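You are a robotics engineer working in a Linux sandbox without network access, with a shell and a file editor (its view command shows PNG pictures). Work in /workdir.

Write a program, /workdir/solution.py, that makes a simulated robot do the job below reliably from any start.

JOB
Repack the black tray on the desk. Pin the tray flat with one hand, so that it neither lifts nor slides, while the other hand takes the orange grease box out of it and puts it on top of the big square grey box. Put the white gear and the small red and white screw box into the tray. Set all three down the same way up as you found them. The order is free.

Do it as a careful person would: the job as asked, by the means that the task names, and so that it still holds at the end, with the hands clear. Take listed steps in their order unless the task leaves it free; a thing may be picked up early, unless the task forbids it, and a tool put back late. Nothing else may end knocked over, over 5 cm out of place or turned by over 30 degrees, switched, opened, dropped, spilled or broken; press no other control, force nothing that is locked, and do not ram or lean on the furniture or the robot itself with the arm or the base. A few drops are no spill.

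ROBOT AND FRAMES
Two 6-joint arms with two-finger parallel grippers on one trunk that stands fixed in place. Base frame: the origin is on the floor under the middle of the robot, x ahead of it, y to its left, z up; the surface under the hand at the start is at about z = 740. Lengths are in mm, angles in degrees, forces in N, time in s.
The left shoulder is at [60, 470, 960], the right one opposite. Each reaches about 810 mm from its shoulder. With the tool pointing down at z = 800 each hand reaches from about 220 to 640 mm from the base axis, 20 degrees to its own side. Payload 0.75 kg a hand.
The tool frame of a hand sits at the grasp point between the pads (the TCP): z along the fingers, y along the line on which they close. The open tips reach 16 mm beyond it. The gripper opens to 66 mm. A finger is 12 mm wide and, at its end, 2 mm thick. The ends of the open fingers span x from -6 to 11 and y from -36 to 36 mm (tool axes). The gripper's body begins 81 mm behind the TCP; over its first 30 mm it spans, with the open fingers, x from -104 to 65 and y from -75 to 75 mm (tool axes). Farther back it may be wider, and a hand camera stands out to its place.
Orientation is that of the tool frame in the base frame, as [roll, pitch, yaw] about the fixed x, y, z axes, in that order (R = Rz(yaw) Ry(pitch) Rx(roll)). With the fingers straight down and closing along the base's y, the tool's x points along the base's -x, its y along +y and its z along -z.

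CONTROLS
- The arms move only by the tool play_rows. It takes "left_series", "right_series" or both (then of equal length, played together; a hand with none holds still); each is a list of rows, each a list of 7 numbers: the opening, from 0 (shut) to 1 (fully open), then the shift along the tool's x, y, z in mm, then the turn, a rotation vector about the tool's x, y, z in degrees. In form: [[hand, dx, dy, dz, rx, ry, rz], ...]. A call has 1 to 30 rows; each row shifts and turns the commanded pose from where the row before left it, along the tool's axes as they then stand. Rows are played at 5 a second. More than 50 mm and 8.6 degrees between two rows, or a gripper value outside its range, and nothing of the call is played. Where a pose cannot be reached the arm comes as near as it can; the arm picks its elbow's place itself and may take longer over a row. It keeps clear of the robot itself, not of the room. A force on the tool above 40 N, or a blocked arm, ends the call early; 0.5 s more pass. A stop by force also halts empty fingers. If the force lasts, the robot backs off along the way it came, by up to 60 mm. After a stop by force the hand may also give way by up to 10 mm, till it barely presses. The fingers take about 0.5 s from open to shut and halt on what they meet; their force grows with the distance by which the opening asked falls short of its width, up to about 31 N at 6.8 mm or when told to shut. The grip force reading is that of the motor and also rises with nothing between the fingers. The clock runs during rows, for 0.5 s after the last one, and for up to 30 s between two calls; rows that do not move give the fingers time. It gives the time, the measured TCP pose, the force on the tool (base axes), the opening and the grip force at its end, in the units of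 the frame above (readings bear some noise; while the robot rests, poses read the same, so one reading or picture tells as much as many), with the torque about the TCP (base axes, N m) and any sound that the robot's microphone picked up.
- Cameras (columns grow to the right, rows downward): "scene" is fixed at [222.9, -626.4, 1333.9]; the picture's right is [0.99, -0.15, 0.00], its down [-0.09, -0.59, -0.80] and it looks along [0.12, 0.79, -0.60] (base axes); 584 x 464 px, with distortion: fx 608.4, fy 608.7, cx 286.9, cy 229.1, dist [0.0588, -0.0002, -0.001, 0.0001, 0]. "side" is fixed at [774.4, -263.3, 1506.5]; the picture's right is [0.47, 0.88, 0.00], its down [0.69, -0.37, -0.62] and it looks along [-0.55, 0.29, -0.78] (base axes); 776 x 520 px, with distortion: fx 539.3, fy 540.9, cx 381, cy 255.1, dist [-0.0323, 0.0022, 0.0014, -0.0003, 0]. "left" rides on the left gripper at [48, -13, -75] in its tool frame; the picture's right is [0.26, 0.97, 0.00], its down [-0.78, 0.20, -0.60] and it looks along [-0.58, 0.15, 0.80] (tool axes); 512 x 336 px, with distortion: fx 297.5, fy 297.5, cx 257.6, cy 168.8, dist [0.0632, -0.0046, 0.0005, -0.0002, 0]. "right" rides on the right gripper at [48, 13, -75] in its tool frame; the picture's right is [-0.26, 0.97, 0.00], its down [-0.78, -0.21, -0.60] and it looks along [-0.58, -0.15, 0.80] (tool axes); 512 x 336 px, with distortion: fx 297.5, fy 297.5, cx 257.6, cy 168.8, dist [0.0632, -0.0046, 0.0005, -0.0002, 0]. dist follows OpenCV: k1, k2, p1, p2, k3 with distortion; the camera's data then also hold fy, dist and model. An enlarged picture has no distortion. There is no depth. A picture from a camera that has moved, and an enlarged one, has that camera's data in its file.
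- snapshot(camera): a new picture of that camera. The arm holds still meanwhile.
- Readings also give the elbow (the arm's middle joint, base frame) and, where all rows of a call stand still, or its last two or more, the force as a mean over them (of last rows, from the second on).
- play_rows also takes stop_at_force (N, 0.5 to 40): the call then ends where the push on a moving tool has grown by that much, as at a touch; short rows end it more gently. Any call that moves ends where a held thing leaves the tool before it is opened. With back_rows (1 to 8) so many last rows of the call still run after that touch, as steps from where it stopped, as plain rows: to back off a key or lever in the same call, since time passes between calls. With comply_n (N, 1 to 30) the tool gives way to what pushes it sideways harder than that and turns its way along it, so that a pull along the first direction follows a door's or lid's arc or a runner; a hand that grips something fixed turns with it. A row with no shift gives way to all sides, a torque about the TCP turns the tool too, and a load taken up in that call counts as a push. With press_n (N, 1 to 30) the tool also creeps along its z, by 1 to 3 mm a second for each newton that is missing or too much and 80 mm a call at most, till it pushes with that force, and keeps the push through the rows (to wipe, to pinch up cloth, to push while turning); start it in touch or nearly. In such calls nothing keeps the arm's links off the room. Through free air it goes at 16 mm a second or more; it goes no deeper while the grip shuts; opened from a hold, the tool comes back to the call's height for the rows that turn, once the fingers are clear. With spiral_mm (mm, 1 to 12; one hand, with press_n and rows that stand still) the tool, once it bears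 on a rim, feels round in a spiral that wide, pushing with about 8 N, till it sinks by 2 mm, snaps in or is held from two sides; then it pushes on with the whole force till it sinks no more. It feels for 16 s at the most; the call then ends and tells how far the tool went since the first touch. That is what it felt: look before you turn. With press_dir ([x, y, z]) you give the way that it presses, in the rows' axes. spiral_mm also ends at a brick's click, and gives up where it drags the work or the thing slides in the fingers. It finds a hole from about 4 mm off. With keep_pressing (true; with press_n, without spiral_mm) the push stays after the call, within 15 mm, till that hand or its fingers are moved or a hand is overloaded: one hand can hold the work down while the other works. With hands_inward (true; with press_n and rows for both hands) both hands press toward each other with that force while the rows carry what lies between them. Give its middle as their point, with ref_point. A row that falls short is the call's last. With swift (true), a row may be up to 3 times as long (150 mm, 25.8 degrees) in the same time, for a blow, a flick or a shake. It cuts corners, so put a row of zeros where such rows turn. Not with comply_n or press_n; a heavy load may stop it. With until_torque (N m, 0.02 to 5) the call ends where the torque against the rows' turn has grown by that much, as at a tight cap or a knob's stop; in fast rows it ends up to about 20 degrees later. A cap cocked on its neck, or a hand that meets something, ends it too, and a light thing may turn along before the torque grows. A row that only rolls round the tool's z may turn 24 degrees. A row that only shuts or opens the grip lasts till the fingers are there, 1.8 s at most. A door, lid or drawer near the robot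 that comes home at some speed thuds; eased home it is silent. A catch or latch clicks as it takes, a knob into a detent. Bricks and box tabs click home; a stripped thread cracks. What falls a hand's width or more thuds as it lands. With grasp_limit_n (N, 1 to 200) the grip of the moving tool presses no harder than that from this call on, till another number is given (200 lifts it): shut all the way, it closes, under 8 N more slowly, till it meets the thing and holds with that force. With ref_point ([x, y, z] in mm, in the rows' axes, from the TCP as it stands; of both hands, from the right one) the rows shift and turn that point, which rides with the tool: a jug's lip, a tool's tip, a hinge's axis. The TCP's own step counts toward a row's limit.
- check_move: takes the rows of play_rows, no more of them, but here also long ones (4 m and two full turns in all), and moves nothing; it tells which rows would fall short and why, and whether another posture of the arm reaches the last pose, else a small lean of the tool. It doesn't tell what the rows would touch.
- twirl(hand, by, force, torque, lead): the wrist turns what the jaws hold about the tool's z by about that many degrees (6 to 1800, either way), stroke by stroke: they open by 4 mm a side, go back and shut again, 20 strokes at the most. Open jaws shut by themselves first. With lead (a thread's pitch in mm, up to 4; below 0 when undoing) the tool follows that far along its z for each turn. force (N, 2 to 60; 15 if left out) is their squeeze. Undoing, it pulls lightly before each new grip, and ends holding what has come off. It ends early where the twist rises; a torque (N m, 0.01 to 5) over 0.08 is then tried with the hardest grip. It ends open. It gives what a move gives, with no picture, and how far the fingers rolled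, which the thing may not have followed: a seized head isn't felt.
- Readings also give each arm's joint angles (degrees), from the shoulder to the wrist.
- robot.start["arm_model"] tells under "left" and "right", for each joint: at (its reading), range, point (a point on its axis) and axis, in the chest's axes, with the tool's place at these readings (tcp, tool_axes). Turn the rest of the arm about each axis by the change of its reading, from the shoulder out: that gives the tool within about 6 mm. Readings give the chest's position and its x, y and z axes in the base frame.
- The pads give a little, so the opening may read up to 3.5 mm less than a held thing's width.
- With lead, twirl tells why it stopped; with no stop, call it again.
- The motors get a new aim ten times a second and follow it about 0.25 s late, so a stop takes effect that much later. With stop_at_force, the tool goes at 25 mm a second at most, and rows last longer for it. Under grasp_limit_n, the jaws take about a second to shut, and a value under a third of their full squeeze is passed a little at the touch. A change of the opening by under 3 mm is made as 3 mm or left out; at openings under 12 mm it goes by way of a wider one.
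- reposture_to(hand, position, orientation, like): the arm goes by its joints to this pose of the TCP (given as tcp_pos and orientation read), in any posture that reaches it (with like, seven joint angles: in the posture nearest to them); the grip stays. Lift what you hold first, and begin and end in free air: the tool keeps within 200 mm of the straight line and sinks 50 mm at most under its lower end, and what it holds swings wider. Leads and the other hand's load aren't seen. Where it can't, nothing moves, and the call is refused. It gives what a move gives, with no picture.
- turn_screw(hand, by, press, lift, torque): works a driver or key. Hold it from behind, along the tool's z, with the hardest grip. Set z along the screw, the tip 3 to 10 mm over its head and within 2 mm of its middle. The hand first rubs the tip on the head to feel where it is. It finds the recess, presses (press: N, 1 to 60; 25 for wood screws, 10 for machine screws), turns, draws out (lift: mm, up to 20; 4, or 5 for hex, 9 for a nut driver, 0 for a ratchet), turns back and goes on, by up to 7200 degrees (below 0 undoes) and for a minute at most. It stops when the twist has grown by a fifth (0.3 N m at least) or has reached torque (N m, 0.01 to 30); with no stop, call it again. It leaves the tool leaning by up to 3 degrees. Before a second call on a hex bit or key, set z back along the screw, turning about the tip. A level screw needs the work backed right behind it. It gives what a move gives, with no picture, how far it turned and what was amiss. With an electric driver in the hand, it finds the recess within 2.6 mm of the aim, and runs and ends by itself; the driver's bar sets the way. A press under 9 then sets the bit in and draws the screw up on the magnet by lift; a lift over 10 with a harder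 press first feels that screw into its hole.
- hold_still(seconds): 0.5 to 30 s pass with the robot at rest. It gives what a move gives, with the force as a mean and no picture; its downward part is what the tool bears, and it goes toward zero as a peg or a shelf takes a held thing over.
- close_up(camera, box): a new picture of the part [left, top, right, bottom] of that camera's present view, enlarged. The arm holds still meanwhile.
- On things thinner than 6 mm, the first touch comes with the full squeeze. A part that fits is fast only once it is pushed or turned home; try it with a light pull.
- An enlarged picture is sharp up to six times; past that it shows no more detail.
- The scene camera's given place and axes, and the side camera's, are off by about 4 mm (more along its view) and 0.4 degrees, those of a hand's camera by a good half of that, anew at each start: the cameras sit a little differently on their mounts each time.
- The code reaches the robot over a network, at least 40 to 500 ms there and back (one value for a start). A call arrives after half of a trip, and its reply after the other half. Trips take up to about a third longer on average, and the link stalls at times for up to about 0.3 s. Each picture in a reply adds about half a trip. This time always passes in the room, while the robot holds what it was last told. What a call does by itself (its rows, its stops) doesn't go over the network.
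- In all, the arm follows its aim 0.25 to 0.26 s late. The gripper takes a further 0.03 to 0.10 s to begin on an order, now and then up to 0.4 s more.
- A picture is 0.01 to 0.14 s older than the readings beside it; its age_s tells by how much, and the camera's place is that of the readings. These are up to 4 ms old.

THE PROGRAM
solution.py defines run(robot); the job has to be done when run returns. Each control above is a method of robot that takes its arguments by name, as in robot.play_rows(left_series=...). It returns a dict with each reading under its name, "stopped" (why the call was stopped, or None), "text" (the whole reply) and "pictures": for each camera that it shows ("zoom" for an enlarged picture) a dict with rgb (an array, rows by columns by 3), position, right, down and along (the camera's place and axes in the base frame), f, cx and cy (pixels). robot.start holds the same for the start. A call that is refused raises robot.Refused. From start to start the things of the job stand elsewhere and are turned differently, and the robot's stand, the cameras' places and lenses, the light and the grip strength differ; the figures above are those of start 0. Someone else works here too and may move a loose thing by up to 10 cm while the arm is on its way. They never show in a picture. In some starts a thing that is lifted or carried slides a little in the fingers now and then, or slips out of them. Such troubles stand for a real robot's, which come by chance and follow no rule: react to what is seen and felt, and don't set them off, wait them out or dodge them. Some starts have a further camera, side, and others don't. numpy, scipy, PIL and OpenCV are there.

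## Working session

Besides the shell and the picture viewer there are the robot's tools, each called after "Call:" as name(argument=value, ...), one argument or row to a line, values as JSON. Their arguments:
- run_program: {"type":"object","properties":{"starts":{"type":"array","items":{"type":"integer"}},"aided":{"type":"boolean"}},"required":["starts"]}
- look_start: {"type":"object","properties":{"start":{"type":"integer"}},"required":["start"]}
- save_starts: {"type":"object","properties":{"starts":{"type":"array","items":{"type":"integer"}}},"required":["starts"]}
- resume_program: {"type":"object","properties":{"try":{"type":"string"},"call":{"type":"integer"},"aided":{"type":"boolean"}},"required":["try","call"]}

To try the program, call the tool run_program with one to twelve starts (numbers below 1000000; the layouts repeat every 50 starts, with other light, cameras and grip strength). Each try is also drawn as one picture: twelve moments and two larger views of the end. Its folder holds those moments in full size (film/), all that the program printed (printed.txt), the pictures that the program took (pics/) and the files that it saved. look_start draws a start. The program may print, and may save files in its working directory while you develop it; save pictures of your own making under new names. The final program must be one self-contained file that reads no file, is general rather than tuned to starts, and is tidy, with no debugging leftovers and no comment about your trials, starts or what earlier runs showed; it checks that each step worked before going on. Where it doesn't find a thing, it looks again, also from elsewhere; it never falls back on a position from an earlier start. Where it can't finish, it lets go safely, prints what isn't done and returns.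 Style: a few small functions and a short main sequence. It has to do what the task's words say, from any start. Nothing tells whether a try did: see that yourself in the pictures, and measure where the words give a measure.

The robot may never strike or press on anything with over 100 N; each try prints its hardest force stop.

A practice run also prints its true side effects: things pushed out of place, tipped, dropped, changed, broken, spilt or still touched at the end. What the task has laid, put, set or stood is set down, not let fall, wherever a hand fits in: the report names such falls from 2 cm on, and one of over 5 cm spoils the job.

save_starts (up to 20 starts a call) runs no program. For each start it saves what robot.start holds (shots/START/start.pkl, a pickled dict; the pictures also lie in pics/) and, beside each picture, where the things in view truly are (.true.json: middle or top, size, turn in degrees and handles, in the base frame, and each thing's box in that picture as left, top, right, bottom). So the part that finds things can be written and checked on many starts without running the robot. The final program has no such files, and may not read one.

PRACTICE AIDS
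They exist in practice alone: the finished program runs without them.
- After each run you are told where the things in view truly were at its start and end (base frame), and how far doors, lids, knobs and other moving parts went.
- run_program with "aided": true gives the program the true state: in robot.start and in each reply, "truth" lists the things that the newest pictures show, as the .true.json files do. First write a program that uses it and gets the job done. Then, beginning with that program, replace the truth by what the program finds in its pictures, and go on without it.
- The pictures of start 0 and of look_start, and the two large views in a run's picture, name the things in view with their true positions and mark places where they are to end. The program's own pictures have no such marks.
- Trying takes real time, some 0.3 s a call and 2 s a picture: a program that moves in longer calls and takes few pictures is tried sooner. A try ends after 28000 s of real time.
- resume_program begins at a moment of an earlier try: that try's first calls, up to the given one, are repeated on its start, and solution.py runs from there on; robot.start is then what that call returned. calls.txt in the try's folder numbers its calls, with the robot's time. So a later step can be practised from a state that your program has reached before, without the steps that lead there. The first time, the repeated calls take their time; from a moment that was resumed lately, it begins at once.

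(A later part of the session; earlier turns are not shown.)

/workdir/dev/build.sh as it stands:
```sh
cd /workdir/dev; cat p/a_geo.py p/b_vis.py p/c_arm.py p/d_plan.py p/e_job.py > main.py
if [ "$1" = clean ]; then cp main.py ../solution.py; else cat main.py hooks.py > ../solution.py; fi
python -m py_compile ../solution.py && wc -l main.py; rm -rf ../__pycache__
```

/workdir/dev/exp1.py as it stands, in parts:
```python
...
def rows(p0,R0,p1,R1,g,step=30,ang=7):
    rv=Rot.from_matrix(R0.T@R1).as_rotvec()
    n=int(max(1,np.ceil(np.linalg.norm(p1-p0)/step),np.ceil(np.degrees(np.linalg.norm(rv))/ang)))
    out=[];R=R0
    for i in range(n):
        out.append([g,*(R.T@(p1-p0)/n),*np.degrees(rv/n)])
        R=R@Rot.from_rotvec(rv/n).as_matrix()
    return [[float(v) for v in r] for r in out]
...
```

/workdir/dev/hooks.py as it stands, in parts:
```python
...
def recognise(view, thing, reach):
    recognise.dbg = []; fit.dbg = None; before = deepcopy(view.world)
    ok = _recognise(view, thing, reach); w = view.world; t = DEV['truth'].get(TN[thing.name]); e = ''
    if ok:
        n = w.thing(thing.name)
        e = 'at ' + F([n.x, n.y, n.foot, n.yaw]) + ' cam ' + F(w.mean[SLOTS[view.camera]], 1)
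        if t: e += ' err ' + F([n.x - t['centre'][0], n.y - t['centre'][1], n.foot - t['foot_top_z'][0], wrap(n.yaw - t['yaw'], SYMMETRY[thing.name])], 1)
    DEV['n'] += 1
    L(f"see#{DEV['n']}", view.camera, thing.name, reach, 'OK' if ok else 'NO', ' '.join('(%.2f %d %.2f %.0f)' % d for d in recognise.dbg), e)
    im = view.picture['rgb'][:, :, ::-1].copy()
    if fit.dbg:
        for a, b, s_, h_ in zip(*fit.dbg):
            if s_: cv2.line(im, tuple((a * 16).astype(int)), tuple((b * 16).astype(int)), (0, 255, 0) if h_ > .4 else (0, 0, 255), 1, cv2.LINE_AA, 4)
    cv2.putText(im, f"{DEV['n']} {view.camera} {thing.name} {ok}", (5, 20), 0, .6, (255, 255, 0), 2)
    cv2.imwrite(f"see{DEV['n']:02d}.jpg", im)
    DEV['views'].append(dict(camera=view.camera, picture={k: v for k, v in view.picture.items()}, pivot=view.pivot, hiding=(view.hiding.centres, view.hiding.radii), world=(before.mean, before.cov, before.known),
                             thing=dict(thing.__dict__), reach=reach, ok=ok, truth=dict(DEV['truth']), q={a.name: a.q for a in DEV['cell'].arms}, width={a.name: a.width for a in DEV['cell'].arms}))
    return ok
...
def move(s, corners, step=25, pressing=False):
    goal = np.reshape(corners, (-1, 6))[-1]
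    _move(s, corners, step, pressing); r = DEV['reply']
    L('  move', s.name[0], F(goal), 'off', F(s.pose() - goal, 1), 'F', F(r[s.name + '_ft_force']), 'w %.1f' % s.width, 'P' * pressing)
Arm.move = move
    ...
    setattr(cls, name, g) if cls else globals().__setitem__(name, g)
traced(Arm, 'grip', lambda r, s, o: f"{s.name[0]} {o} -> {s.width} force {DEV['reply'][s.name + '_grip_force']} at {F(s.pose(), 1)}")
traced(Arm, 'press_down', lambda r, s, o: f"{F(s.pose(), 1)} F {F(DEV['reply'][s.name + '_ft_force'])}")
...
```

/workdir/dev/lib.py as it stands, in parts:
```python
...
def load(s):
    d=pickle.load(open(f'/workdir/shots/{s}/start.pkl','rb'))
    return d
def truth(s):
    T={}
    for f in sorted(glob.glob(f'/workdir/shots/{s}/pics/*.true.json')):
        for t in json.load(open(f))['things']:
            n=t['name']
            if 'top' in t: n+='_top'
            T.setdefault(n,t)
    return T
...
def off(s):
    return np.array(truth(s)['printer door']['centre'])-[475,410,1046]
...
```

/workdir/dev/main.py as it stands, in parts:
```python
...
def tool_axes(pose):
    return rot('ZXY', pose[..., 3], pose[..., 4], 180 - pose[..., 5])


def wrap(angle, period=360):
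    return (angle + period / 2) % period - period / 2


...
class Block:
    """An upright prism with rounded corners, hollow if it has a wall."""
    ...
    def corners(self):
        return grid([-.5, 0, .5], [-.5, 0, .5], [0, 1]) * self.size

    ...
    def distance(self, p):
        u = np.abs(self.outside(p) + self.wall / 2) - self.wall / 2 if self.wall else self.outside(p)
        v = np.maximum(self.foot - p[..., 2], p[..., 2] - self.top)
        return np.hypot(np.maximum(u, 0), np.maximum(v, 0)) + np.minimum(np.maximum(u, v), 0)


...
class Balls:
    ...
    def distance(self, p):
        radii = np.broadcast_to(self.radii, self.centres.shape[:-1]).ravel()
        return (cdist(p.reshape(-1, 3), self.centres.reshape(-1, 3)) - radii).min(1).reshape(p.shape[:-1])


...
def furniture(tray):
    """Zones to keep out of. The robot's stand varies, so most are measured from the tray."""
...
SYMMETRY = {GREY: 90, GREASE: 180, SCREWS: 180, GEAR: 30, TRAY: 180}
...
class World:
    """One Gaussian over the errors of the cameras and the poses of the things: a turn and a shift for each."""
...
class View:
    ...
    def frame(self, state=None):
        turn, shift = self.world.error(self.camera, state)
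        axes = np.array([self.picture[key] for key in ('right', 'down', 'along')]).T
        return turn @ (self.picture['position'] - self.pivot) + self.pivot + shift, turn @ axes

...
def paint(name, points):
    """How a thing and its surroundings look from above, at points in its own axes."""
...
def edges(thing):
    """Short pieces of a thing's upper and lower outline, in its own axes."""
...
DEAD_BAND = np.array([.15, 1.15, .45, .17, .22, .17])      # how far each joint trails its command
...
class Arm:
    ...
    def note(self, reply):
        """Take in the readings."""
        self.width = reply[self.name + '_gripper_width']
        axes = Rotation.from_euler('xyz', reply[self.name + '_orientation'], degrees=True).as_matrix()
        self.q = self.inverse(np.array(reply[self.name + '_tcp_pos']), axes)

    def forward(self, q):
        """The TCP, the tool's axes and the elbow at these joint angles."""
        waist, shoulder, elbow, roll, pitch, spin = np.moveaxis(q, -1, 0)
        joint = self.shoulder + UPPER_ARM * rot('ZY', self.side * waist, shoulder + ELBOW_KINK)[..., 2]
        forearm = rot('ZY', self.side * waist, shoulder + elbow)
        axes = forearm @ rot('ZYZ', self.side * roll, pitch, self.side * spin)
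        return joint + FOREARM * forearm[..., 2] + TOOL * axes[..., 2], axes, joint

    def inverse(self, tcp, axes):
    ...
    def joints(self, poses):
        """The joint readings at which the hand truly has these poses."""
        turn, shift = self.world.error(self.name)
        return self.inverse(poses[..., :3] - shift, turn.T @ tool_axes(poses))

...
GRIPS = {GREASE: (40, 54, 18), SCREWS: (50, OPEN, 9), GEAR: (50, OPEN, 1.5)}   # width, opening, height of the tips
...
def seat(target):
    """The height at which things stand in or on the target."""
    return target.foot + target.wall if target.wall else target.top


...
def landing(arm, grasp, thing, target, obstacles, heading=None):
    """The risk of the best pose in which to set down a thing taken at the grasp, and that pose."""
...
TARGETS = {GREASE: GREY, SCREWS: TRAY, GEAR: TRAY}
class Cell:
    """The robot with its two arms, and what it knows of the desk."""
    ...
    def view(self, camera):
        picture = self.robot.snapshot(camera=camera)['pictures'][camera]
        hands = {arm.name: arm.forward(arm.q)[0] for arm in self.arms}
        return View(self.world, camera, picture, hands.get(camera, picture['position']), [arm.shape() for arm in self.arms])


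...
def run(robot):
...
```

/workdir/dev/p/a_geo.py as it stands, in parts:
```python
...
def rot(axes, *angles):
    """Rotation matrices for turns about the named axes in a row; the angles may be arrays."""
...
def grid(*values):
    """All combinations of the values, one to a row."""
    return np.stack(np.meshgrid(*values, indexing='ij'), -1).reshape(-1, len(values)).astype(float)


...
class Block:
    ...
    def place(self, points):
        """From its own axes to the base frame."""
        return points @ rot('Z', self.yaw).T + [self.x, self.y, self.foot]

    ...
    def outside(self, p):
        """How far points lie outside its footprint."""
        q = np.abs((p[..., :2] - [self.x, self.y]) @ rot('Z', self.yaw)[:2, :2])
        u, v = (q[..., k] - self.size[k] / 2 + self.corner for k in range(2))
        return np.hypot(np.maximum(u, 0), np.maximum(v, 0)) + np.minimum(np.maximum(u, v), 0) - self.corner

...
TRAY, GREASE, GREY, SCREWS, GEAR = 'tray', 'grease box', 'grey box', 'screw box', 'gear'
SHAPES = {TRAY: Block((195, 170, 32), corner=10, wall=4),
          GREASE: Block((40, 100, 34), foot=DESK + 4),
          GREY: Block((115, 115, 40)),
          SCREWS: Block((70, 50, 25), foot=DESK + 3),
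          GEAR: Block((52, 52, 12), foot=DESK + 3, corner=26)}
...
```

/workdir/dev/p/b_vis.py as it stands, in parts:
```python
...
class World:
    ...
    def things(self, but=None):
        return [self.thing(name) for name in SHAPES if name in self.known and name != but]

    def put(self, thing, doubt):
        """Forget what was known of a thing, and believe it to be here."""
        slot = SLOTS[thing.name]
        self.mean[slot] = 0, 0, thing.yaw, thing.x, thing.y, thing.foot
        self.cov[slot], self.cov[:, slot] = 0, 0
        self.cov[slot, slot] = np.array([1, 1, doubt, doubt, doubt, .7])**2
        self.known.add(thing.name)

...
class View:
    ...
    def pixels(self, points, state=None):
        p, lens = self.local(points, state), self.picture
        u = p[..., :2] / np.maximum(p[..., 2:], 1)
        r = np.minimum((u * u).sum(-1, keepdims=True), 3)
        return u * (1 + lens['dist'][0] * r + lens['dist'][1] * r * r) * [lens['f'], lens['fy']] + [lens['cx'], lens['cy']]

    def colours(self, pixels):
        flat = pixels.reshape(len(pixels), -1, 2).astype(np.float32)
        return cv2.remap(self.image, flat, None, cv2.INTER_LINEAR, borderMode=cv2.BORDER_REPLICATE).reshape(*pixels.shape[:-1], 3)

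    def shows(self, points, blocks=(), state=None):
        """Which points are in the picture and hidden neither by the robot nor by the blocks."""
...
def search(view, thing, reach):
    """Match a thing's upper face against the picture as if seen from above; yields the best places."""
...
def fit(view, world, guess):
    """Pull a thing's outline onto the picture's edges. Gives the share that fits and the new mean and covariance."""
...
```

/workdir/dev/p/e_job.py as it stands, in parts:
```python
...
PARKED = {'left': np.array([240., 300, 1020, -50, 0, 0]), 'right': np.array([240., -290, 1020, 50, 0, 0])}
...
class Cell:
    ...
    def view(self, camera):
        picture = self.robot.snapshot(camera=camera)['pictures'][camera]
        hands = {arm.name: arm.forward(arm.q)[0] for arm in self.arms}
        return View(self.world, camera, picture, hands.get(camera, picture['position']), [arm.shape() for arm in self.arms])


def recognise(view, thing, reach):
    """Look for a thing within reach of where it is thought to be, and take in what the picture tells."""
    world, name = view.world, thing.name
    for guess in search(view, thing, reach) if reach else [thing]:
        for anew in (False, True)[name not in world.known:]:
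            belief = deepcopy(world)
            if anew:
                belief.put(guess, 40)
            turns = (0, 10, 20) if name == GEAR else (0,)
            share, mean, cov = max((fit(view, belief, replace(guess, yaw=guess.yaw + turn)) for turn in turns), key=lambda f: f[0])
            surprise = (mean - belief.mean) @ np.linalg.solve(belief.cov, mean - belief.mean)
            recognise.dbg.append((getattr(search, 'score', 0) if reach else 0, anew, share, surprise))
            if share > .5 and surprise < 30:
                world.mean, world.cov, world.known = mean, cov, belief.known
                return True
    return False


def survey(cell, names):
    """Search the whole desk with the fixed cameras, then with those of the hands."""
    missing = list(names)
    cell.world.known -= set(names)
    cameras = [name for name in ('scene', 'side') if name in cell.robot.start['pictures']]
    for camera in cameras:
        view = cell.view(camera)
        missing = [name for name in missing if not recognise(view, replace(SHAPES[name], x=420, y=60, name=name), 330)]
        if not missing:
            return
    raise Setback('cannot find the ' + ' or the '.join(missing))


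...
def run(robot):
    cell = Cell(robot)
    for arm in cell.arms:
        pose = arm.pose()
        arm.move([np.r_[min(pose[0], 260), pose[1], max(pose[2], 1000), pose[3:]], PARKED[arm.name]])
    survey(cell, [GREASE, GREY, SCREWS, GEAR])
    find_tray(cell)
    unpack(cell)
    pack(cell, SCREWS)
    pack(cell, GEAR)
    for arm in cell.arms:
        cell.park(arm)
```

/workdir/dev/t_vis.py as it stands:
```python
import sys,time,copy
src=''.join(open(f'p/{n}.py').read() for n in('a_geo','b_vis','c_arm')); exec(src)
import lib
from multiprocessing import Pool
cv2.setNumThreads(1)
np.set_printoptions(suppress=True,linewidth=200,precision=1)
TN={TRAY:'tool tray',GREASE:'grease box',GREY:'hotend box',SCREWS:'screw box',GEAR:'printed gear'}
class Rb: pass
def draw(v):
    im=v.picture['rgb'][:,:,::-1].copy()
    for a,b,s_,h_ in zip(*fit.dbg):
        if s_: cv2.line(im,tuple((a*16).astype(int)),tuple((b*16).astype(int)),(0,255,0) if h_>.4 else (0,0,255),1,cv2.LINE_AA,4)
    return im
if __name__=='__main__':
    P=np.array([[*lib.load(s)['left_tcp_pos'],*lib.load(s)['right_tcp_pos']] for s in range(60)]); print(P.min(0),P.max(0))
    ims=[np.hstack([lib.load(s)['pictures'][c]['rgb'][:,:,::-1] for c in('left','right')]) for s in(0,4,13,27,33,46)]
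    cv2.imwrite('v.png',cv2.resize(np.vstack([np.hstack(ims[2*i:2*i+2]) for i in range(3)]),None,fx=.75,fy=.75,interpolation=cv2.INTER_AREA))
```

View /workdir/dev/v.png

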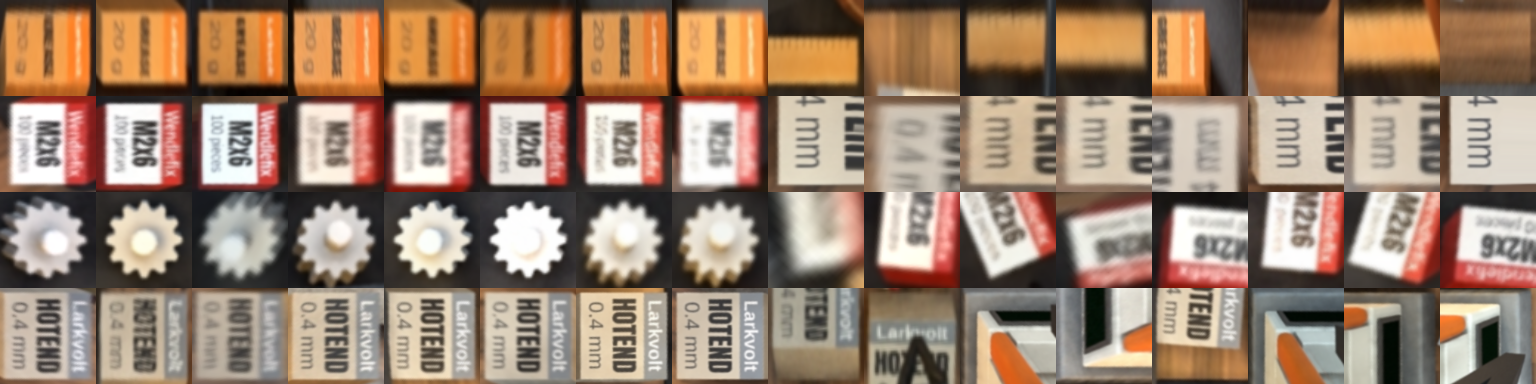

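```bash
cd /workdir/dev && cat > t_acc3.py <<'E'
from t_vis import *
import pickle,collections
np.set_printoptions(precision=2)
R=pickle.load(open('acc.pkl','rb'))
C=collections.Counter()
for r in R:
    if r[2]==GEAR and r[3]<30 and r[4]>.8:
        a=np.radians(np.arange(0,360,2.)); im=r[6].astype(np.float32).sum(-1); v=cv2.remap(im,(32+23*np.sin(a))[None].astype(np.float32),(32+23*np.cos(a))[None].astype(np.float32),1)[0]
        C[8+np.abs(np.fft.rfft(v))[8:30].argmax()]+=1
print(C)
def measures(n,rgb,seen):
    t=SHAPES[n]; ax=[np.arange(-int(k/2)-6,int(k/2)+7.) for k in t.size[:2]]; p=grid(*ax,0).reshape(len(ax[0]),-1,3)
    m=(seen&(t.outside(p)<(-7 if n==GEAR else -2))).astype(np.float32)
    if m.sum()<50: return 0,9,9,9
    bl=lambda x:np.log(25+cv2.GaussianBlur(x.astype(np.float32)*m[...,None],(0,0),3)[m>0]/cv2.GaussianBlur(m,(0,0),3)[m>0][:,None])
    A=bl(rgb); best=None
    for yaw in range(0,360,max(SYMMETRY[n],90)):
        B=bl(paint(n,p@rot('Z',yaw))); a=A-A.mean(0); b=B-B.mean(0); cast=A.mean(0)-B.mean(0)
        o=((a*b).sum()/np.sqrt((a*a).sum()*(b*b).sum()+1e-9),np.sqrt(((a-b)**2).mean()),cast.std(),cast.mean())
        if best is None or o[1]<best[1]: best=o
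    return best
if __name__=='__main__':
 for n in(GREASE,GREY,SCREWS,GEAR):
    L=[r for r in R if r[2]==n]; best={}
    lim=lambda r:30 if r[1] in('scene','side') else 45
    for r in L:
        if r[3]<lim(r): best.setdefault(r[:2],r)
    T=np.array([(*r[4:6],*measures(n,r[6],r[7]),r[7].mean()) for r in best.values()]); Fa=np.array([(*r[4:6],*measures(n,r[6],r[7]),r[7].mean()) for r in L if r[3]>=lim(r)])
    print(n,'score share corr rms caststd castmean seen; true',len(T)); print(np.percentile(T,[0,3,50,97,100],axis=0))
    print(' worst true'); print(T[np.argsort(-T[:,3])[:4]]); print(' false'); print(Fa[np.argsort(Fa[:,3]+Fa[:,4] if n==GEAR else -Fa[:,2])[:5]])
E
python t_acc3.py
```

```text
Counter({np.int64(12): 136})
grease box score share corr rms caststd castmean seen; true 128
[[ 0.41  0.37 -0.23  0.06  0.   -0.46  0.42]
 [ 0.47  0.67  0.29  0.06  0.   -0.2   0.76]
 [ 0.88  0.94  0.82  0.08  0.03  0.04  1.  ]
 [ 0.93  1.    0.89  0.28  0.09  0.19  1.  ]
 [ 0.94  1.    0.9   0.58  0.19  0.22  1.  ]]
 worst true
[[ 0.41  0.37 -0.09  0.58  0.15 -0.46  0.98]
 [ 0.42  0.41  0.24  0.5   0.19 -0.45  0.94]
 [ 0.66  0.67 -0.1   0.34  0.03 -0.14  1.  ]
 [ 0.45  0.89  0.31  0.28  0.05 -0.06  0.66]]
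 false
[[ 0.4   0.24  0.69  0.17  0.04  0.08  1.  ]
 [ 0.43  0.21  0.66  0.38  0.23  0.03  1.  ]
 [ 0.43  0.19  0.56  0.11  0.15 -0.21  1.  ]
 [ 0.39  0.69  0.49  0.14  0.09  0.04  0.55]
 [ 0.43  0.19  0.43  0.28  0.02 -0.11  1.  ]]
grey box score share corr rms caststd castmean seen; true 139
[[ 0.37  0.61  0.52  0.06  0.   -0.2   0.42]
 [ 0.41  0.78  0.65  0.07  0.   -0.14  0.49]
 [ 0.76  0.94  0.93  0.08  0.01  0.05  1.  ]
 [ 0.85  1.    0.95  0.19  0.04  0.18  1.  ]
 [ 0.87  1.    0.95  0.31  0.07  0.23  1.  ]]
 worst true
[[ 0.62  0.96  0.52  0.31  0.01 -0.08  0.75]
 [ 0.71  0.61  0.52  0.25  0.02 -0.14  0.99]
 [ 0.41  0.86  0.62  0.21  0.01 -0.2   0.65]
 [ 0.52  0.91  0.69  0.2   0.05 -0.04  0.88]]
 false
[[ 0.4   0.38  0.86  0.25  0.02 -0.31  0.9 ]
 [ 0.38  0.37  0.84  0.47  0.03 -0.46  0.94]
 [ 0.43  0.39  0.83  0.45  0.02 -0.29  0.97]
 [ 0.4   0.44  0.79  0.43  0.01 -0.44  1.  ]
 [ 0.48  0.38  0.78  0.25  0.05 -0.23  1.  ]]
screw box score share corr rms caststd castmean seen; true 128
[[ 0.39  0.5   0.37  0.05  0.   -0.15  0.46]
 [ 0.58  0.83  0.91  0.07  0.01 -0.04  0.67]
 [ 0.87  1.    0.95  0.09  0.03  0.1   1.  ]
 [ 0.91  1.    0.96  0.11  0.05  0.19  1.  ]
 [ 0.93  1.    0.97  0.27  0.06  0.21  1.  ]]
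 worst true
[[ 0.61  0.5   0.37  0.27  0.05 -0.15  1.  ]
 [ 0.84  0.94  0.91  0.13  0.03  0.13  1.  ]
 [ 0.61  1.    0.9   0.12  0.05  0.21  0.81]
 [ 0.84  0.7   0.93  0.12  0.04  0.19  1.  ]]
 false
[[0.58 0.36 0.8  0.17 0.05 0.02 1.  ]
 [0.6  0.39 0.77 0.19 0.05 0.09 1.  ]
 [0.47 0.92 0.75 0.16 0.01 0.05 0.6 ]
 [0.61 0.67 0.75 0.2  0.06 0.16 0.98]
 [0.63 0.43 0.74 0.2  0.05 0.09 1.  ]]
gear score share corr rms caststd castmean seen; true 152
[[ 0.41  0.53 -0.    0.01  0.   -0.29  0.45]
 [ 0.56  0.62 -0.    0.02  0.   -0.19  0.65]
 [ 0.89  0.88 -0.    0.08  0.02 -0.04  1.  ]
 [ 0.94  0.97  0.    0.14  0.06  0.13  1.  ]
 [ 0.96  1.    0.    0.32  0.1   0.14  1.  ]]
 worst true
[[ 0.65  0.72  0.    0.32  0.05 -0.29  1.  ]
 [ 0.81  0.63  0.    0.27  0.02 -0.13  1.  ]
 [ 0.68  0.78 -0.    0.23  0.1  -0.17  1.  ]
 [ 0.79  0.64  0.    0.21  0.01 -0.16  1.  ]]
 false
[[ 0.52  0.37  0.    0.01  0.   -0.17  1.  ]
 [ 0.43  0.29 -0.    0.01  0.01 -0.04  0.88]
 [ 0.58  0.39 -0.    0.01  0.01 -0.13  1.  ]
 [ 0.54  0.36 -0.    0.01  0.01 -0.15  1.  ]
 [ 0.51  0.37  0.    0.02  0.01 -0.16  1.  ]]
```

```bash
cd /workdir/dev && cat > t_acc4.py <<'E'
from t_acc3 import *
for n in(GREASE,GREY,SCREWS,GEAR):
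    L=[r for r in R if r[2]==n]; lim=lambda r:30 if r[1] in('scene','side') else 45
    M=np.array([(*r[4:6],*measures(n,r[6],r[7]),r[7].mean(),r[3]<lim(r),r[0],r[1]=='scene') for r in L]); err=np.hypot(M[:,3],M[:,4]); t=M[:,7]>0
    for sh,co,er in[(.55,.6,.17),(.6,.6,.16),(.6,-1,.13),(.6,-1,.15)]:
        ok=(M[:,1]>sh)&((M[:,2]>co)|(n==GEAR))&(err<er)&(np.abs(M[:,5])<.35)
        print(n,(sh,co,er),'scene found',len(set(M[ok&t&(M[:,9]>0),8])),'true ok',(ok&t).sum(),'false ok',(ok&~t).sum(),M[ok&~t,:7][:2].ravel())
E
python t_acc4.py
```

```text
Counter({np.int64(12): 136})
grease box (0.55, 0.6, 0.17) scene found 58 true ok 116 false ok 0 []
grease box (0.6, 0.6, 0.16) scene found 58 true ok 116 false ok 0 []
grease box (0.6, -1, 0.13) scene found 58 true ok 116 false ok 0 []
grease box (0.6, -1, 0.15) scene found 58 true ok 118 false ok 0 []
grey box (0.55, 0.6, 0.17) scene found 58 true ok 145 false ok 1 [ 0.45  0.63  0.63  0.17  0.02 -0.04  1.  ]
grey box (0.6, 0.6, 0.16) scene found 58 true ok 137 false ok 0 []
grey box (0.6, -1, 0.13) scene found 56 true ok 127 false ok 0 []
grey box (0.6, -1, 0.15) scene found 57 true ok 131 false ok 0 []
screw box (0.55, 0.6, 0.17) scene found 60 true ok 127 false ok 1 [0.47 0.92 0.75 0.16 0.01 0.05 0.6 ]
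screw box (0.6, 0.6, 0.16) scene found 60 true ok 127 false ok 0 []
screw box (0.6, -1, 0.13) scene found 60 true ok 125 false ok 0 []
screw box (0.6, -1, 0.15) scene found 60 true ok 127 false ok 0 []
gear (0.55, 0.6, 0.17) scene found 55 true ok 147 false ok 61 [ 0.58  0.58 -0.    0.15  0.05 -0.06  1.    0.7   0.61 -0.    0.14  0.   -0.05  1.  ]
gear (0.6, 0.6, 0.16) scene found 55 true ok 144 false ok 15 [ 0.7   0.61 -0.    0.14  0.   -0.05  1.    0.62  0.64 -0.    0.08  0.03 -0.11  1.  ]
gear (0.6, -1, 0.13) scene found 54 true ok 143 false ok 4 [ 0.62  0.64 -0.    0.08  0.03 -0.11  1.    0.68  0.61 -0.    0.04  0.01 -0.15  1.  ]
gear (0.6, -1, 0.15) scene found 54 true ok 143 false ok 9 [ 0.7   0.61 -0.    0.14  0.   -0.05  1.    0.62  0.64 -0.    0.08  0.03 -0.11  1.  ]
```

```bash
cd /workdir/dev && cat >> p/b_vis.py <<'E'


def mismatch(view, world, name, state):
    """How much the colours on a thing's upper face differ from its print, whichever way round it is."""
    thing, shape = world.thing(name, state), SHAPES[name]
    points = grid(*(np.arange(-side / 2, side / 2, 1.5) for side in shape.size[:2]), 0).reshape(-1, int(np.ceil(shape.size[1] / 1.5)), 3)
    face = thing.place(points + [0, 0, shape.wall or shape.size[2]])
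    seen = view.shows(face, world.things(but=name) + [thing], state) & (shape.outside(points) < -2 - shape.corner / 5)
    if seen.mean() < .15:
        return 1.

    def tones(rgb):
        blurred = cv2.GaussianBlur(np.dstack([rgb, seen]) * seen[..., None].astype(float), (0, 0), 2)[seen]
        return np.log(25 + blurred[:, :3] / blurred[:, 3:])
    actual = tones(view.colours(view.pixels(face, state)))
    differences = [actual - tones(paint(name, points @ rot('Z', yaw))) for yaw in range(0, 360, max(SYMMETRY[name], 90))]
    return min(np.hypot(d.std(), d.mean() / 5) for d in differences)


def recognise(view, thing, reach):
    """Look for a thing within reach of where it is thought to be, and take in what the picture tells."""
    world, name = view.world, thing.name
    for guess in search(view, thing, reach) if reach else [thing]:
        for anew in (False, True)[name not in world.known:]:
            belief = deepcopy(world)
            if anew:
                belief.put(guess, 40)
            turns = (0, 10, 20) if name == GEAR else (0,)
            share, mean, cov = max((fit(view, belief, replace(guess, yaw=guess.yaw + turn)) for turn in turns), key=lambda f: f[0])
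            surprise = (mean - belief.mean) @ np.linalg.solve(belief.cov, mean - belief.mean)
            wrong = mismatch(view, belief, name, mean)
            recognise.dbg.append((getattr(search, 'score', 0) if reach else 0, anew, share, surprise, wrong))
            if share > (.7 if name == GEAR else .6) and surprise < 30 and wrong < (.3 if name == TRAY else .15):
                world.mean, world.cov, world.known = mean, cov, belief.known
                return True
    return False
E
python - <<'E'
s=open('p/e_job.py').read()
a=s.index("def recognise"); b=s.index("def survey")
s=s[:a]+s[b:]
s=s.replace("""    for arm in cell.arms:
        pose = arm.pose()
        arm.move([np.r_[min(pose[0], 260), pose[1], max(pose[2], 1000), pose[3:]], PARKED[arm.name]])
    survey(cell, [GREASE, GREY, SCREWS, GEAR])
""","""    survey(cell, [GREY, SCREWS, GREASE, GEAR])
    for arm in cell.arms:
        pose = arm.pose()
        arm.move([np.r_[min(pose[0], 260), pose[1], max(pose[2], 1000), pose[3:]], PARKED[arm.name]])
""")
open('p/e_job.py','w').write(s)
E
sed -i "s/(%.2f %d %.2f %.0f)/(%.2f %d %.2f %.0f %.2f)/" hooks.py; sh build.sh
```

```text
837 main.py
```

Call:
run_program(
  starts=[2],
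  aided=true,
)

```text
start 2: the program ran to its end; ended at 0 s after 1 calls; force stops 0; side effects: none; picture: runs/009_start2/film.png
truly, at the start (base frame, mm): tool tray middle [490.0, 117.0, 756.0], turned -90.0 degrees; grease box middle [480.0, 55.0, 761.0], turned -90.0 degrees; hotend box middle [322.0, 211.0, 760.0], turned 12.0 degrees; printed gear middle [364.0, -84.0, 753.0], turned -90.0 degrees; tool tray top [490.0, 117.0, 744.0], turned -90.0 degrees; screw box middle [276.0, -57.0, 755.0], turned -114.0 degrees; printer door middle [425.0, 410.0, 1046.0], turned to 0.0 degrees (shut 0.0, open 115.0); bodkin middle [450.0, -14.0, 747.0], turned 5.0 degrees; printer stop button middle [423.0, 405.0, 821.0], slid to -0.0 (shut 0.0, open 3.0); ruler middle [530.0, -55.0, 745.0], turned -86.0 degrees; printer start button middle [423.0, 445.0, 821.0], slid to -0.0 (shut 0.0, open 3.0); decanter middle [685.0, 76.0, 999.0], turned -75.0 degrees; build plate middle [594.0, 425.0, 916.0], turned -90.0 degrees; desk vise crank middle [610.0, -324.0, 933.0], turned to 0.0 degrees (shut 0.0, open 360.0); printer heated bed middle [627.0, 425.0, 908.0], slid to -0.0 (shut 0.0, open 252.0); whisky stand middle [685.0, 76.0, 822.0], turned -90.0 degrees
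truly, at the end (base frame, mm): tool tray middle [490.0, 117.0, 756.0], turned -90.0 degrees; grease box middle [480.0, 55.0, 761.0], turned -90.0 degrees; hotend box middle [322.0, 211.0, 760.0], turned 12.0 degrees; printed gear middle [364.0, -84.0, 753.0], turned -90.0 degrees; tool tray top [490.0, 117.0, 744.0], turned -90.0 degrees; screw box middle [276.0, -57.0, 755.0], turned -114.0 degrees; printer door middle [425.0, 410.0, 1046.0], turned to 0.0 degrees (shut 0.0, open 115.0); bodkin middle [450.0, -14.0, 747.0], turned 5.0 degrees; printer stop button middle [423.0, 405.0, 821.0], slid to -0.0 (shut 0.0, open 3.0); ruler middle [530.0, -55.0, 745.0], turned -86.0 degrees; printer start button middle [423.0, 445.0, 821.0], slid to -0.0 (shut 0.0, open 3.0); decanter middle [685.0, 76.0, 999.0], turned -75.0 degrees; build plate middle [594.0, 425.0, 916.0], turned -90.0 degrees; desk vise crank middle [610.0, -324.0, 933.0], turned to 0.0 degrees (shut 0.0, open 360.0); printer heated bed middle [627.0, 425.0, 908.0], slid to -0.0 (shut 0.0, open 252.0); whisky stand middle [685.0, 76.0, 822.0], turned -90.0 degrees
truly, parts that move: printer door turns from 0 (shut) to 115 (open) degrees: 0 at the start, 0 to 0 on the way, 0 at the end; printer stop button slides from 0 (shut) to 3 (open) mm: -0 at the start, -0 to -0 on the way, -0 at the end; printer start button slides from 0 (shut) to 3 (open) mm: -0 at the start, -0 to -0 on the way, -0 at the end; desk vise crank turns from 0 (shut) to 360 (open) degrees: 0 at the start, 0 to 0 on the way, 0 at the end; printer heated bed slides from 0 (shut) to 252 (open) mm: -0 at the start, -0 to -0 on the way, -0 at the end
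line 336, in recognise
    wrong = mismatch(view, belief, name, mean)
  File "solution.py", line 313, in mismatch
    seen = view.shows(face, world.things(but=name) + [thing], state) & (shape.outside(points) < -2 - shape.corner / 5)
           ~~~~~~~~~~^^^^^^^^^^^^^^^^^^^^^^^^^^^^^^^^^^^^^^^^^^^^^^^
  File "solution.py", line 207, in shows
    seen &= block.distance(points + np.arange(3, 90, 3.)[:, None, None] * back).min(0) > -.2
                                    ~~~~~~~~~~~~~~~~~~~~~~~~~~~~~~~~~~~~^~~~~~
ValueError: operands could not be broadcast together with shapes (29,1,1) (77,77,3)
```

```bash
cd /workdir/runs/009_start2; cat log.txt | cut -c1-760
```

```text
  1     0 Traceback (most recent call last):
  File "solution.py", line 903, in run
    try: _run(Spy(robot))
         ~~~~^^^^^^^^^^^^
  File "solution.py", line 828, in run
    survey(cell, [GREY, SCREWS, GREASE, GEAR])
    ~~~~~~^^^^^^^^^^^^^^^^^^^^^^^^^^^^^^^^^^^^
  File "solution.py", line 705, in survey
    missing = [name for name in missing if not recognise(view, replace(SHAPES[name], x=420, y=60, name=name), 330)]
                                               ~~~~~~~~~^^^^^^^^^^^^^^^^^^^^^^^^^^^^^^^^^^^^^^^^^^^^^^^^^^^^^^^^^^
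  File "solution.py", line 867, in recognise
    ok = _recognise(view, thing, reach); w = view.world; t = DEV['truth'].get(TN[thing.name]); e = ''
  File "solution.py", line 336, in recognise
    wrong = mismatch(view, belief, name, mean)
  File "solution.py", line 313, in mismatch
    seen = view.shows(face, world.things(but=name) + [thing], state) & (shape.outside(points) < -2 - shape.corner / 5)
           ~~~~~~~~~~^^^^^^^^^^^^^^^^^^^^^^^^^^^^^^^^^^^^^^^^^^^^^^^
  File "solution.py", line 207, in shows
    seen &= block.distance(points + np.arange(3, 90, 3.)[:, None, None] * back).min(0) > -.2
                                    ~~~~~~~~~~~~~~~~~~~~~~~~~~~~~~~~~~~~^~~~~~
ValueError: operands could not be broadcast together with shapes (29,1,1) (77,77,3) 
```

```bash
cd /workdir/dev && sed -i 's/block.distance(points + np.arange(3, 90, 3.)\[:, None, None\] \* back)/block.distance(points + np.multiply.outer(np.arange(3, 90, 3), back))/' p/b_vis.py && cat > mock.py <<'E'
"""Kinematic stand-in for the robot: dead bands, crude contacts, truth instead of pictures."""
import sys,time,traceback,os
exec(open('/workdir/dev/main.py').read())
import lib
from multiprocessing import Pool
cv2.setNumThreads(1)
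TN={TRAY:'tool tray',GREASE:'grease box',GREY:'hotend box',SCREWS:'screw box',GEAR:'printed gear'}
def f(p,d=0): return ' '.join(f'{v:.{d}f}' for v in np.ravel(p))
class Fake:
    class Refused(Exception): pass
    def __init__(s,n,shift=None):
        s.start=lib.load(n); tr=lib.truth(n); s.t=0; s.calls=0; s.pics=0; s.log=[]; s.w=World(); s.worst={}
        s.T={m:replace(SHAPES[m],x=tr[k]['centre'][0],y=tr[k]['centre'][1],yaw=tr[k]['yaw'],name=m) for m,k in TN.items()}
        o=lib.off(n); s.room=furniture(Block((1,1,1),525+o[0],113+o[1]))
        s.A={h:Arm(s,s.w,h) for h in('left','right')}; s.cmd={h:a.forward(a.q)[:2] for h,a in s.A.items()}; s.held={}; s.floor={}
    def reply(s):
        r={'stopped':None,'text':'','time_s':s.t}
        for h,a in s.A.items():
            p,R,_=a.forward(a.q); r[h+'_tcp_pos']=p; r[h+'_orientation']=Rotation.from_matrix(R).as_euler('xyz',degrees=True); r[h+'_gripper_width']=a.width; r[h+'_grip_force']=0; r[h+'_ft_force']=[0,0,0]
        return r
    def support(s,t):
        z=740
        for o in s.T.values():
            if o is not t and o.outside(np.array([t.x,t.y,0]))<0: z=max(z,seat(o)) if o.foot<t.foot+10 and o.name!=t.name else z
        return max(z,743)
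    def play_rows(s,left_series=None,right_series=None,press_n=None,**k):
        h='left' if left_series else 'right'; a=s.A[h]; rows=np.array(left_series or right_series); s.calls+=1; s.t+=len(rows)/5+.7
        assert len(rows)<=30 and np.linalg.norm(rows[:,1:4],axis=1).max()<=50 and np.linalg.norm(rows[:,4:],axis=1).max()<=8.6 and 0<=rows[0,0]<=1
        for r in rows:
            p,R=s.cmd[h]; p=p+R@r[1:4]; R=R@Rotation.from_rotvec(r[4:],degrees=True).as_matrix()
            if press_n: p=p-[0,0,min(max(a.pose()[2]-784,0),6)]
            s.cmd[h]=p,R; qc=a.inverse(p,R); a.q=np.clip(a.q,qc-DEAD_BAND,qc+DEAD_BAND); w=r[0]*66; P=a.pose()
            if h in s.held:
                n,t0,P0=s.held[h]; d=P[3]-P0[3]; c=P[:3]+rot('Z',d)@(t0.place(np.zeros(3))-P0[:3]); t=s.T[n]=replace(t0,x=c[0],y=c[1],foot=c[2],yaw=t0.yaw+d)
                z=s.support(t)
                if t.foot<z: P[2]+=z-t.foot; a.q=a.joints(P); t.foot=z
                if w>a.width: s.log.append(f'{h[0]}:{n[:5]} fall {t.foot-z:.0f}'); t.foot=z; del s.held[h]
            if h not in s.held:
                tip=P[:3]+10*tool_axes(P)[:,2]; near=[n for n in GRIPS if s.T[n].distance(tip)<0 and w<GRIPS[n][0]]
                a.width=w
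                if near: s.held[h]=(near[0],replace(s.T[near[0]]),P); a.width=GRIPS[near[0]][0]-2
            B=a.shape(); o=s.A['left' if h=='right' else 'right'].shape()
            for name,ob in [('arm',o)]+[(f'room{i}',b) for i,b in enumerate(s.room) if i>0]:
                s.worst[name]=min(s.worst.get(name,99),(ob.distance(B.centres)-B.radii).min())
        return s.reply()
    def snapshot(s,camera):
        s.pics+=1; pic=dict(s.start['pictures'][camera])
        if camera in s.A:
            a=s.A[camera]; p,R,_=a.forward(a.q); p0=np.array(s.start[camera+'_tcp_pos']); M=R@Rotation.from_euler('xyz',s.start[camera+'_orientation'],degrees=True).as_matrix().T
            pic['position']=p+M@(pic['position']-p0)
            for k in('right','down','along'): pic[k]=M@pic[k]
        return {**s.reply(),'pictures':{camera:pic}}
def recognise(view,thing,reach):
    t=FAKE.T[thing.name]; pts=t.place(edges(t).mean(1)); top=pts[:len(pts)//2]
    seen=view.shows(top,[o for o in FAKE.T.values() if o is not t]).mean()
    ok=np.hypot(t.x-thing.x,t.y-thing.y)<max(reach*1.3,10) and seen>(.6 if reach>60 else .4) and abs(t.foot-thing.foot)<10
    if view.camera in('scene','side') and FAKE.calls==0: ok=True
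    if ok: view.world.put(replace(t,yaw=thing.yaw+wrap(t.yaw-thing.yaw,SYMMETRY[t.name])),1)
    else: FAKE.log.append(f'NO {view.camera} {thing.name} {seen:.2f}')
    return ok
_transfer=transfer
def transfer(cell,option,*a,**k):
    FAKE.log.append(f'| {option.arm.name[0]} {option.risk:.1f} [{f(option.grasp[3:])}]>{option.landing[3]:.0f}'+(f' pin[{f(option.pin[:2]-[FAKE.T[TRAY].x,FAKE.T[TRAY].y])} {f(option.pin[3:])}]' if getattr(option,'pin',None) is not None else ''))
    return _transfer(cell,option,*a,**k)
def print(*a): FAKE.log.append(' '.join(map(str,a)))
def one(n):
    global FAKE
    FAKE=Fake(n); t0=time.time()
    try: run(FAKE)
    except Setback as e: FAKE.log.append('!!! '+str(e))
    except Exception: FAKE.log.append(traceback.format_exc())
    T=FAKE.T; ok=all(T[TARGETS[m]].outside(T[m].place(T[m].corners()*.8)).max()<0 for m in TARGETS)
    return f"{n:2d} {'ok ' if ok else 'BAD'} "+' '.join(l for l in FAKE.log if not l.endswith('fall 0'))+f" | {FAKE.t:.0f}s {FAKE.calls}c {FAKE.pics}p cpu{time.time()-t0:.0f} "+' '.join(f'{k}:{v:.0f}' for k,v in FAKE.worst.items() if v<10)
if __name__=='__main__':
    for m in Pool(2).imap(one,[int(a) for a in sys.argv[1:]] or range(50)): sys.stdout.write(m+'\n')
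E
cat > t_start.py <<'E'
import sys,time
exec(open('/workdir/dev/main.py').read())
import lib
from multiprocessing import Pool
cv2.setNumThreads(1)
TN={TRAY:'tool tray',GREASE:'grease box',GREY:'hotend box',SCREWS:'screw box',GEAR:'printed gear'}
class Rb:
    def snapshot(s,camera): return s.start
def one(n):
    rb=Rb(); rb.start=lib.load(n); tr=lib.truth(n); cell=Cell(rb); v=cell.view('scene'); out=''
    for name in(GREY,SCREWS,GREASE,GEAR):
        recognise.dbg=[]; ok=recognise(v,replace(SHAPES[name],x=420,y=60,name=name),330); t=cell.world.thing(name); c=tr[TN[name]]['centre']
        if not ok or np.hypot(t.x-c[0],t.y-c[1])>22: out+=f' {name} {ok} '+' '.join('(%.2f %d %.2f %.0f %.2f)'%d for d in recognise.dbg)
    return f'{n}{out}\n' if out else ''
if __name__=='__main__': print(''.join(Pool(2).map(one,[int(a) for a in sys.argv[1:]] or range(60))))
E
export OMP_NUM_THREADS=1 OPENBLAS_NUM_THREADS=1; sh build.sh; time python t_start.py; python mock.py 2 11
```

```text
837 main.py
3 gear False (0.82 1 0.64 0 0.16) (0.68 1 0.08 0 1.00) (0.64 1 0.21 0 1.00)
4 grey box False (0.68 1 0.85 0 0.19) (0.40 1 0.44 0 0.21) (0.40 1 0.57 0 0.23)
6 grease box False (0.74 1 0.89 0 0.25) (0.58 1 0.82 0 0.37) (0.51 1 0.34 0 0.32)
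8 grey box False (0.62 1 0.98 0 0.15) (0.41 1 0.48 0 0.27) (0.37 1 0.39 0 0.34)
28 gear False (0.86 1 0.57 0 0.11) (0.71 1 0.17 0 1.00) (0.66 1 0.44 0 1.00)
29 gear False (0.65 1 0.72 0 0.33) (0.58 1 0.08 0 1.00) (0.55 1 0.25 0 1.00)
38 gear False (0.69 1 0.72 0 0.25) (0.66 1 0.13 0 1.00) (0.66 1 0.29 0 1.00)
42 gear False (0.79 1 0.66 0 0.20) (0.70 1 0.17 0 1.00) (0.64 1 0.37 0 1.00)
45 grey box False (0.65 1 0.98 0 0.19) (0.38 1 0.97 0 0.19) (0.35 1 0.46 0 0.26)
48 gear False (0.64 1 0.25 0 1.00) (0.58 1 0.28 0 1.00) (0.56 1 0.04 0 1.00)
49 gear False (0.82 1 0.61 0 0.27) (0.69 1 0.31 0 1.00) (0.68 1 0.32 0 1.00)
51 grease box False (0.66 1 0.68 0 0.34) (0.54 1 0.22 0 0.39) (0.48 1 0.30 0 0.17)

 2 ok  | l 2.4 [-0 0 7]>-33 pin[-81 -77 20 0 60] | l 0.9 [66 0 -14]>-90 | l 1.6 [-60 0 21]>-60 | 141s 65c 15p cpu20 room2:4 room3:8 room5:4
11 ok  | l 2.5 [-0 0 7]>-19 pin[-81 -77 20 0 60] | l 1.0 [-57 0 -7]>-90 | l 2.1 [-98 0 28]>-45 | 133s 64c 15p cpu14 room3:8 room5:4
real	1m12.297s
user	2m3.254s
sys	0m9.066s
```

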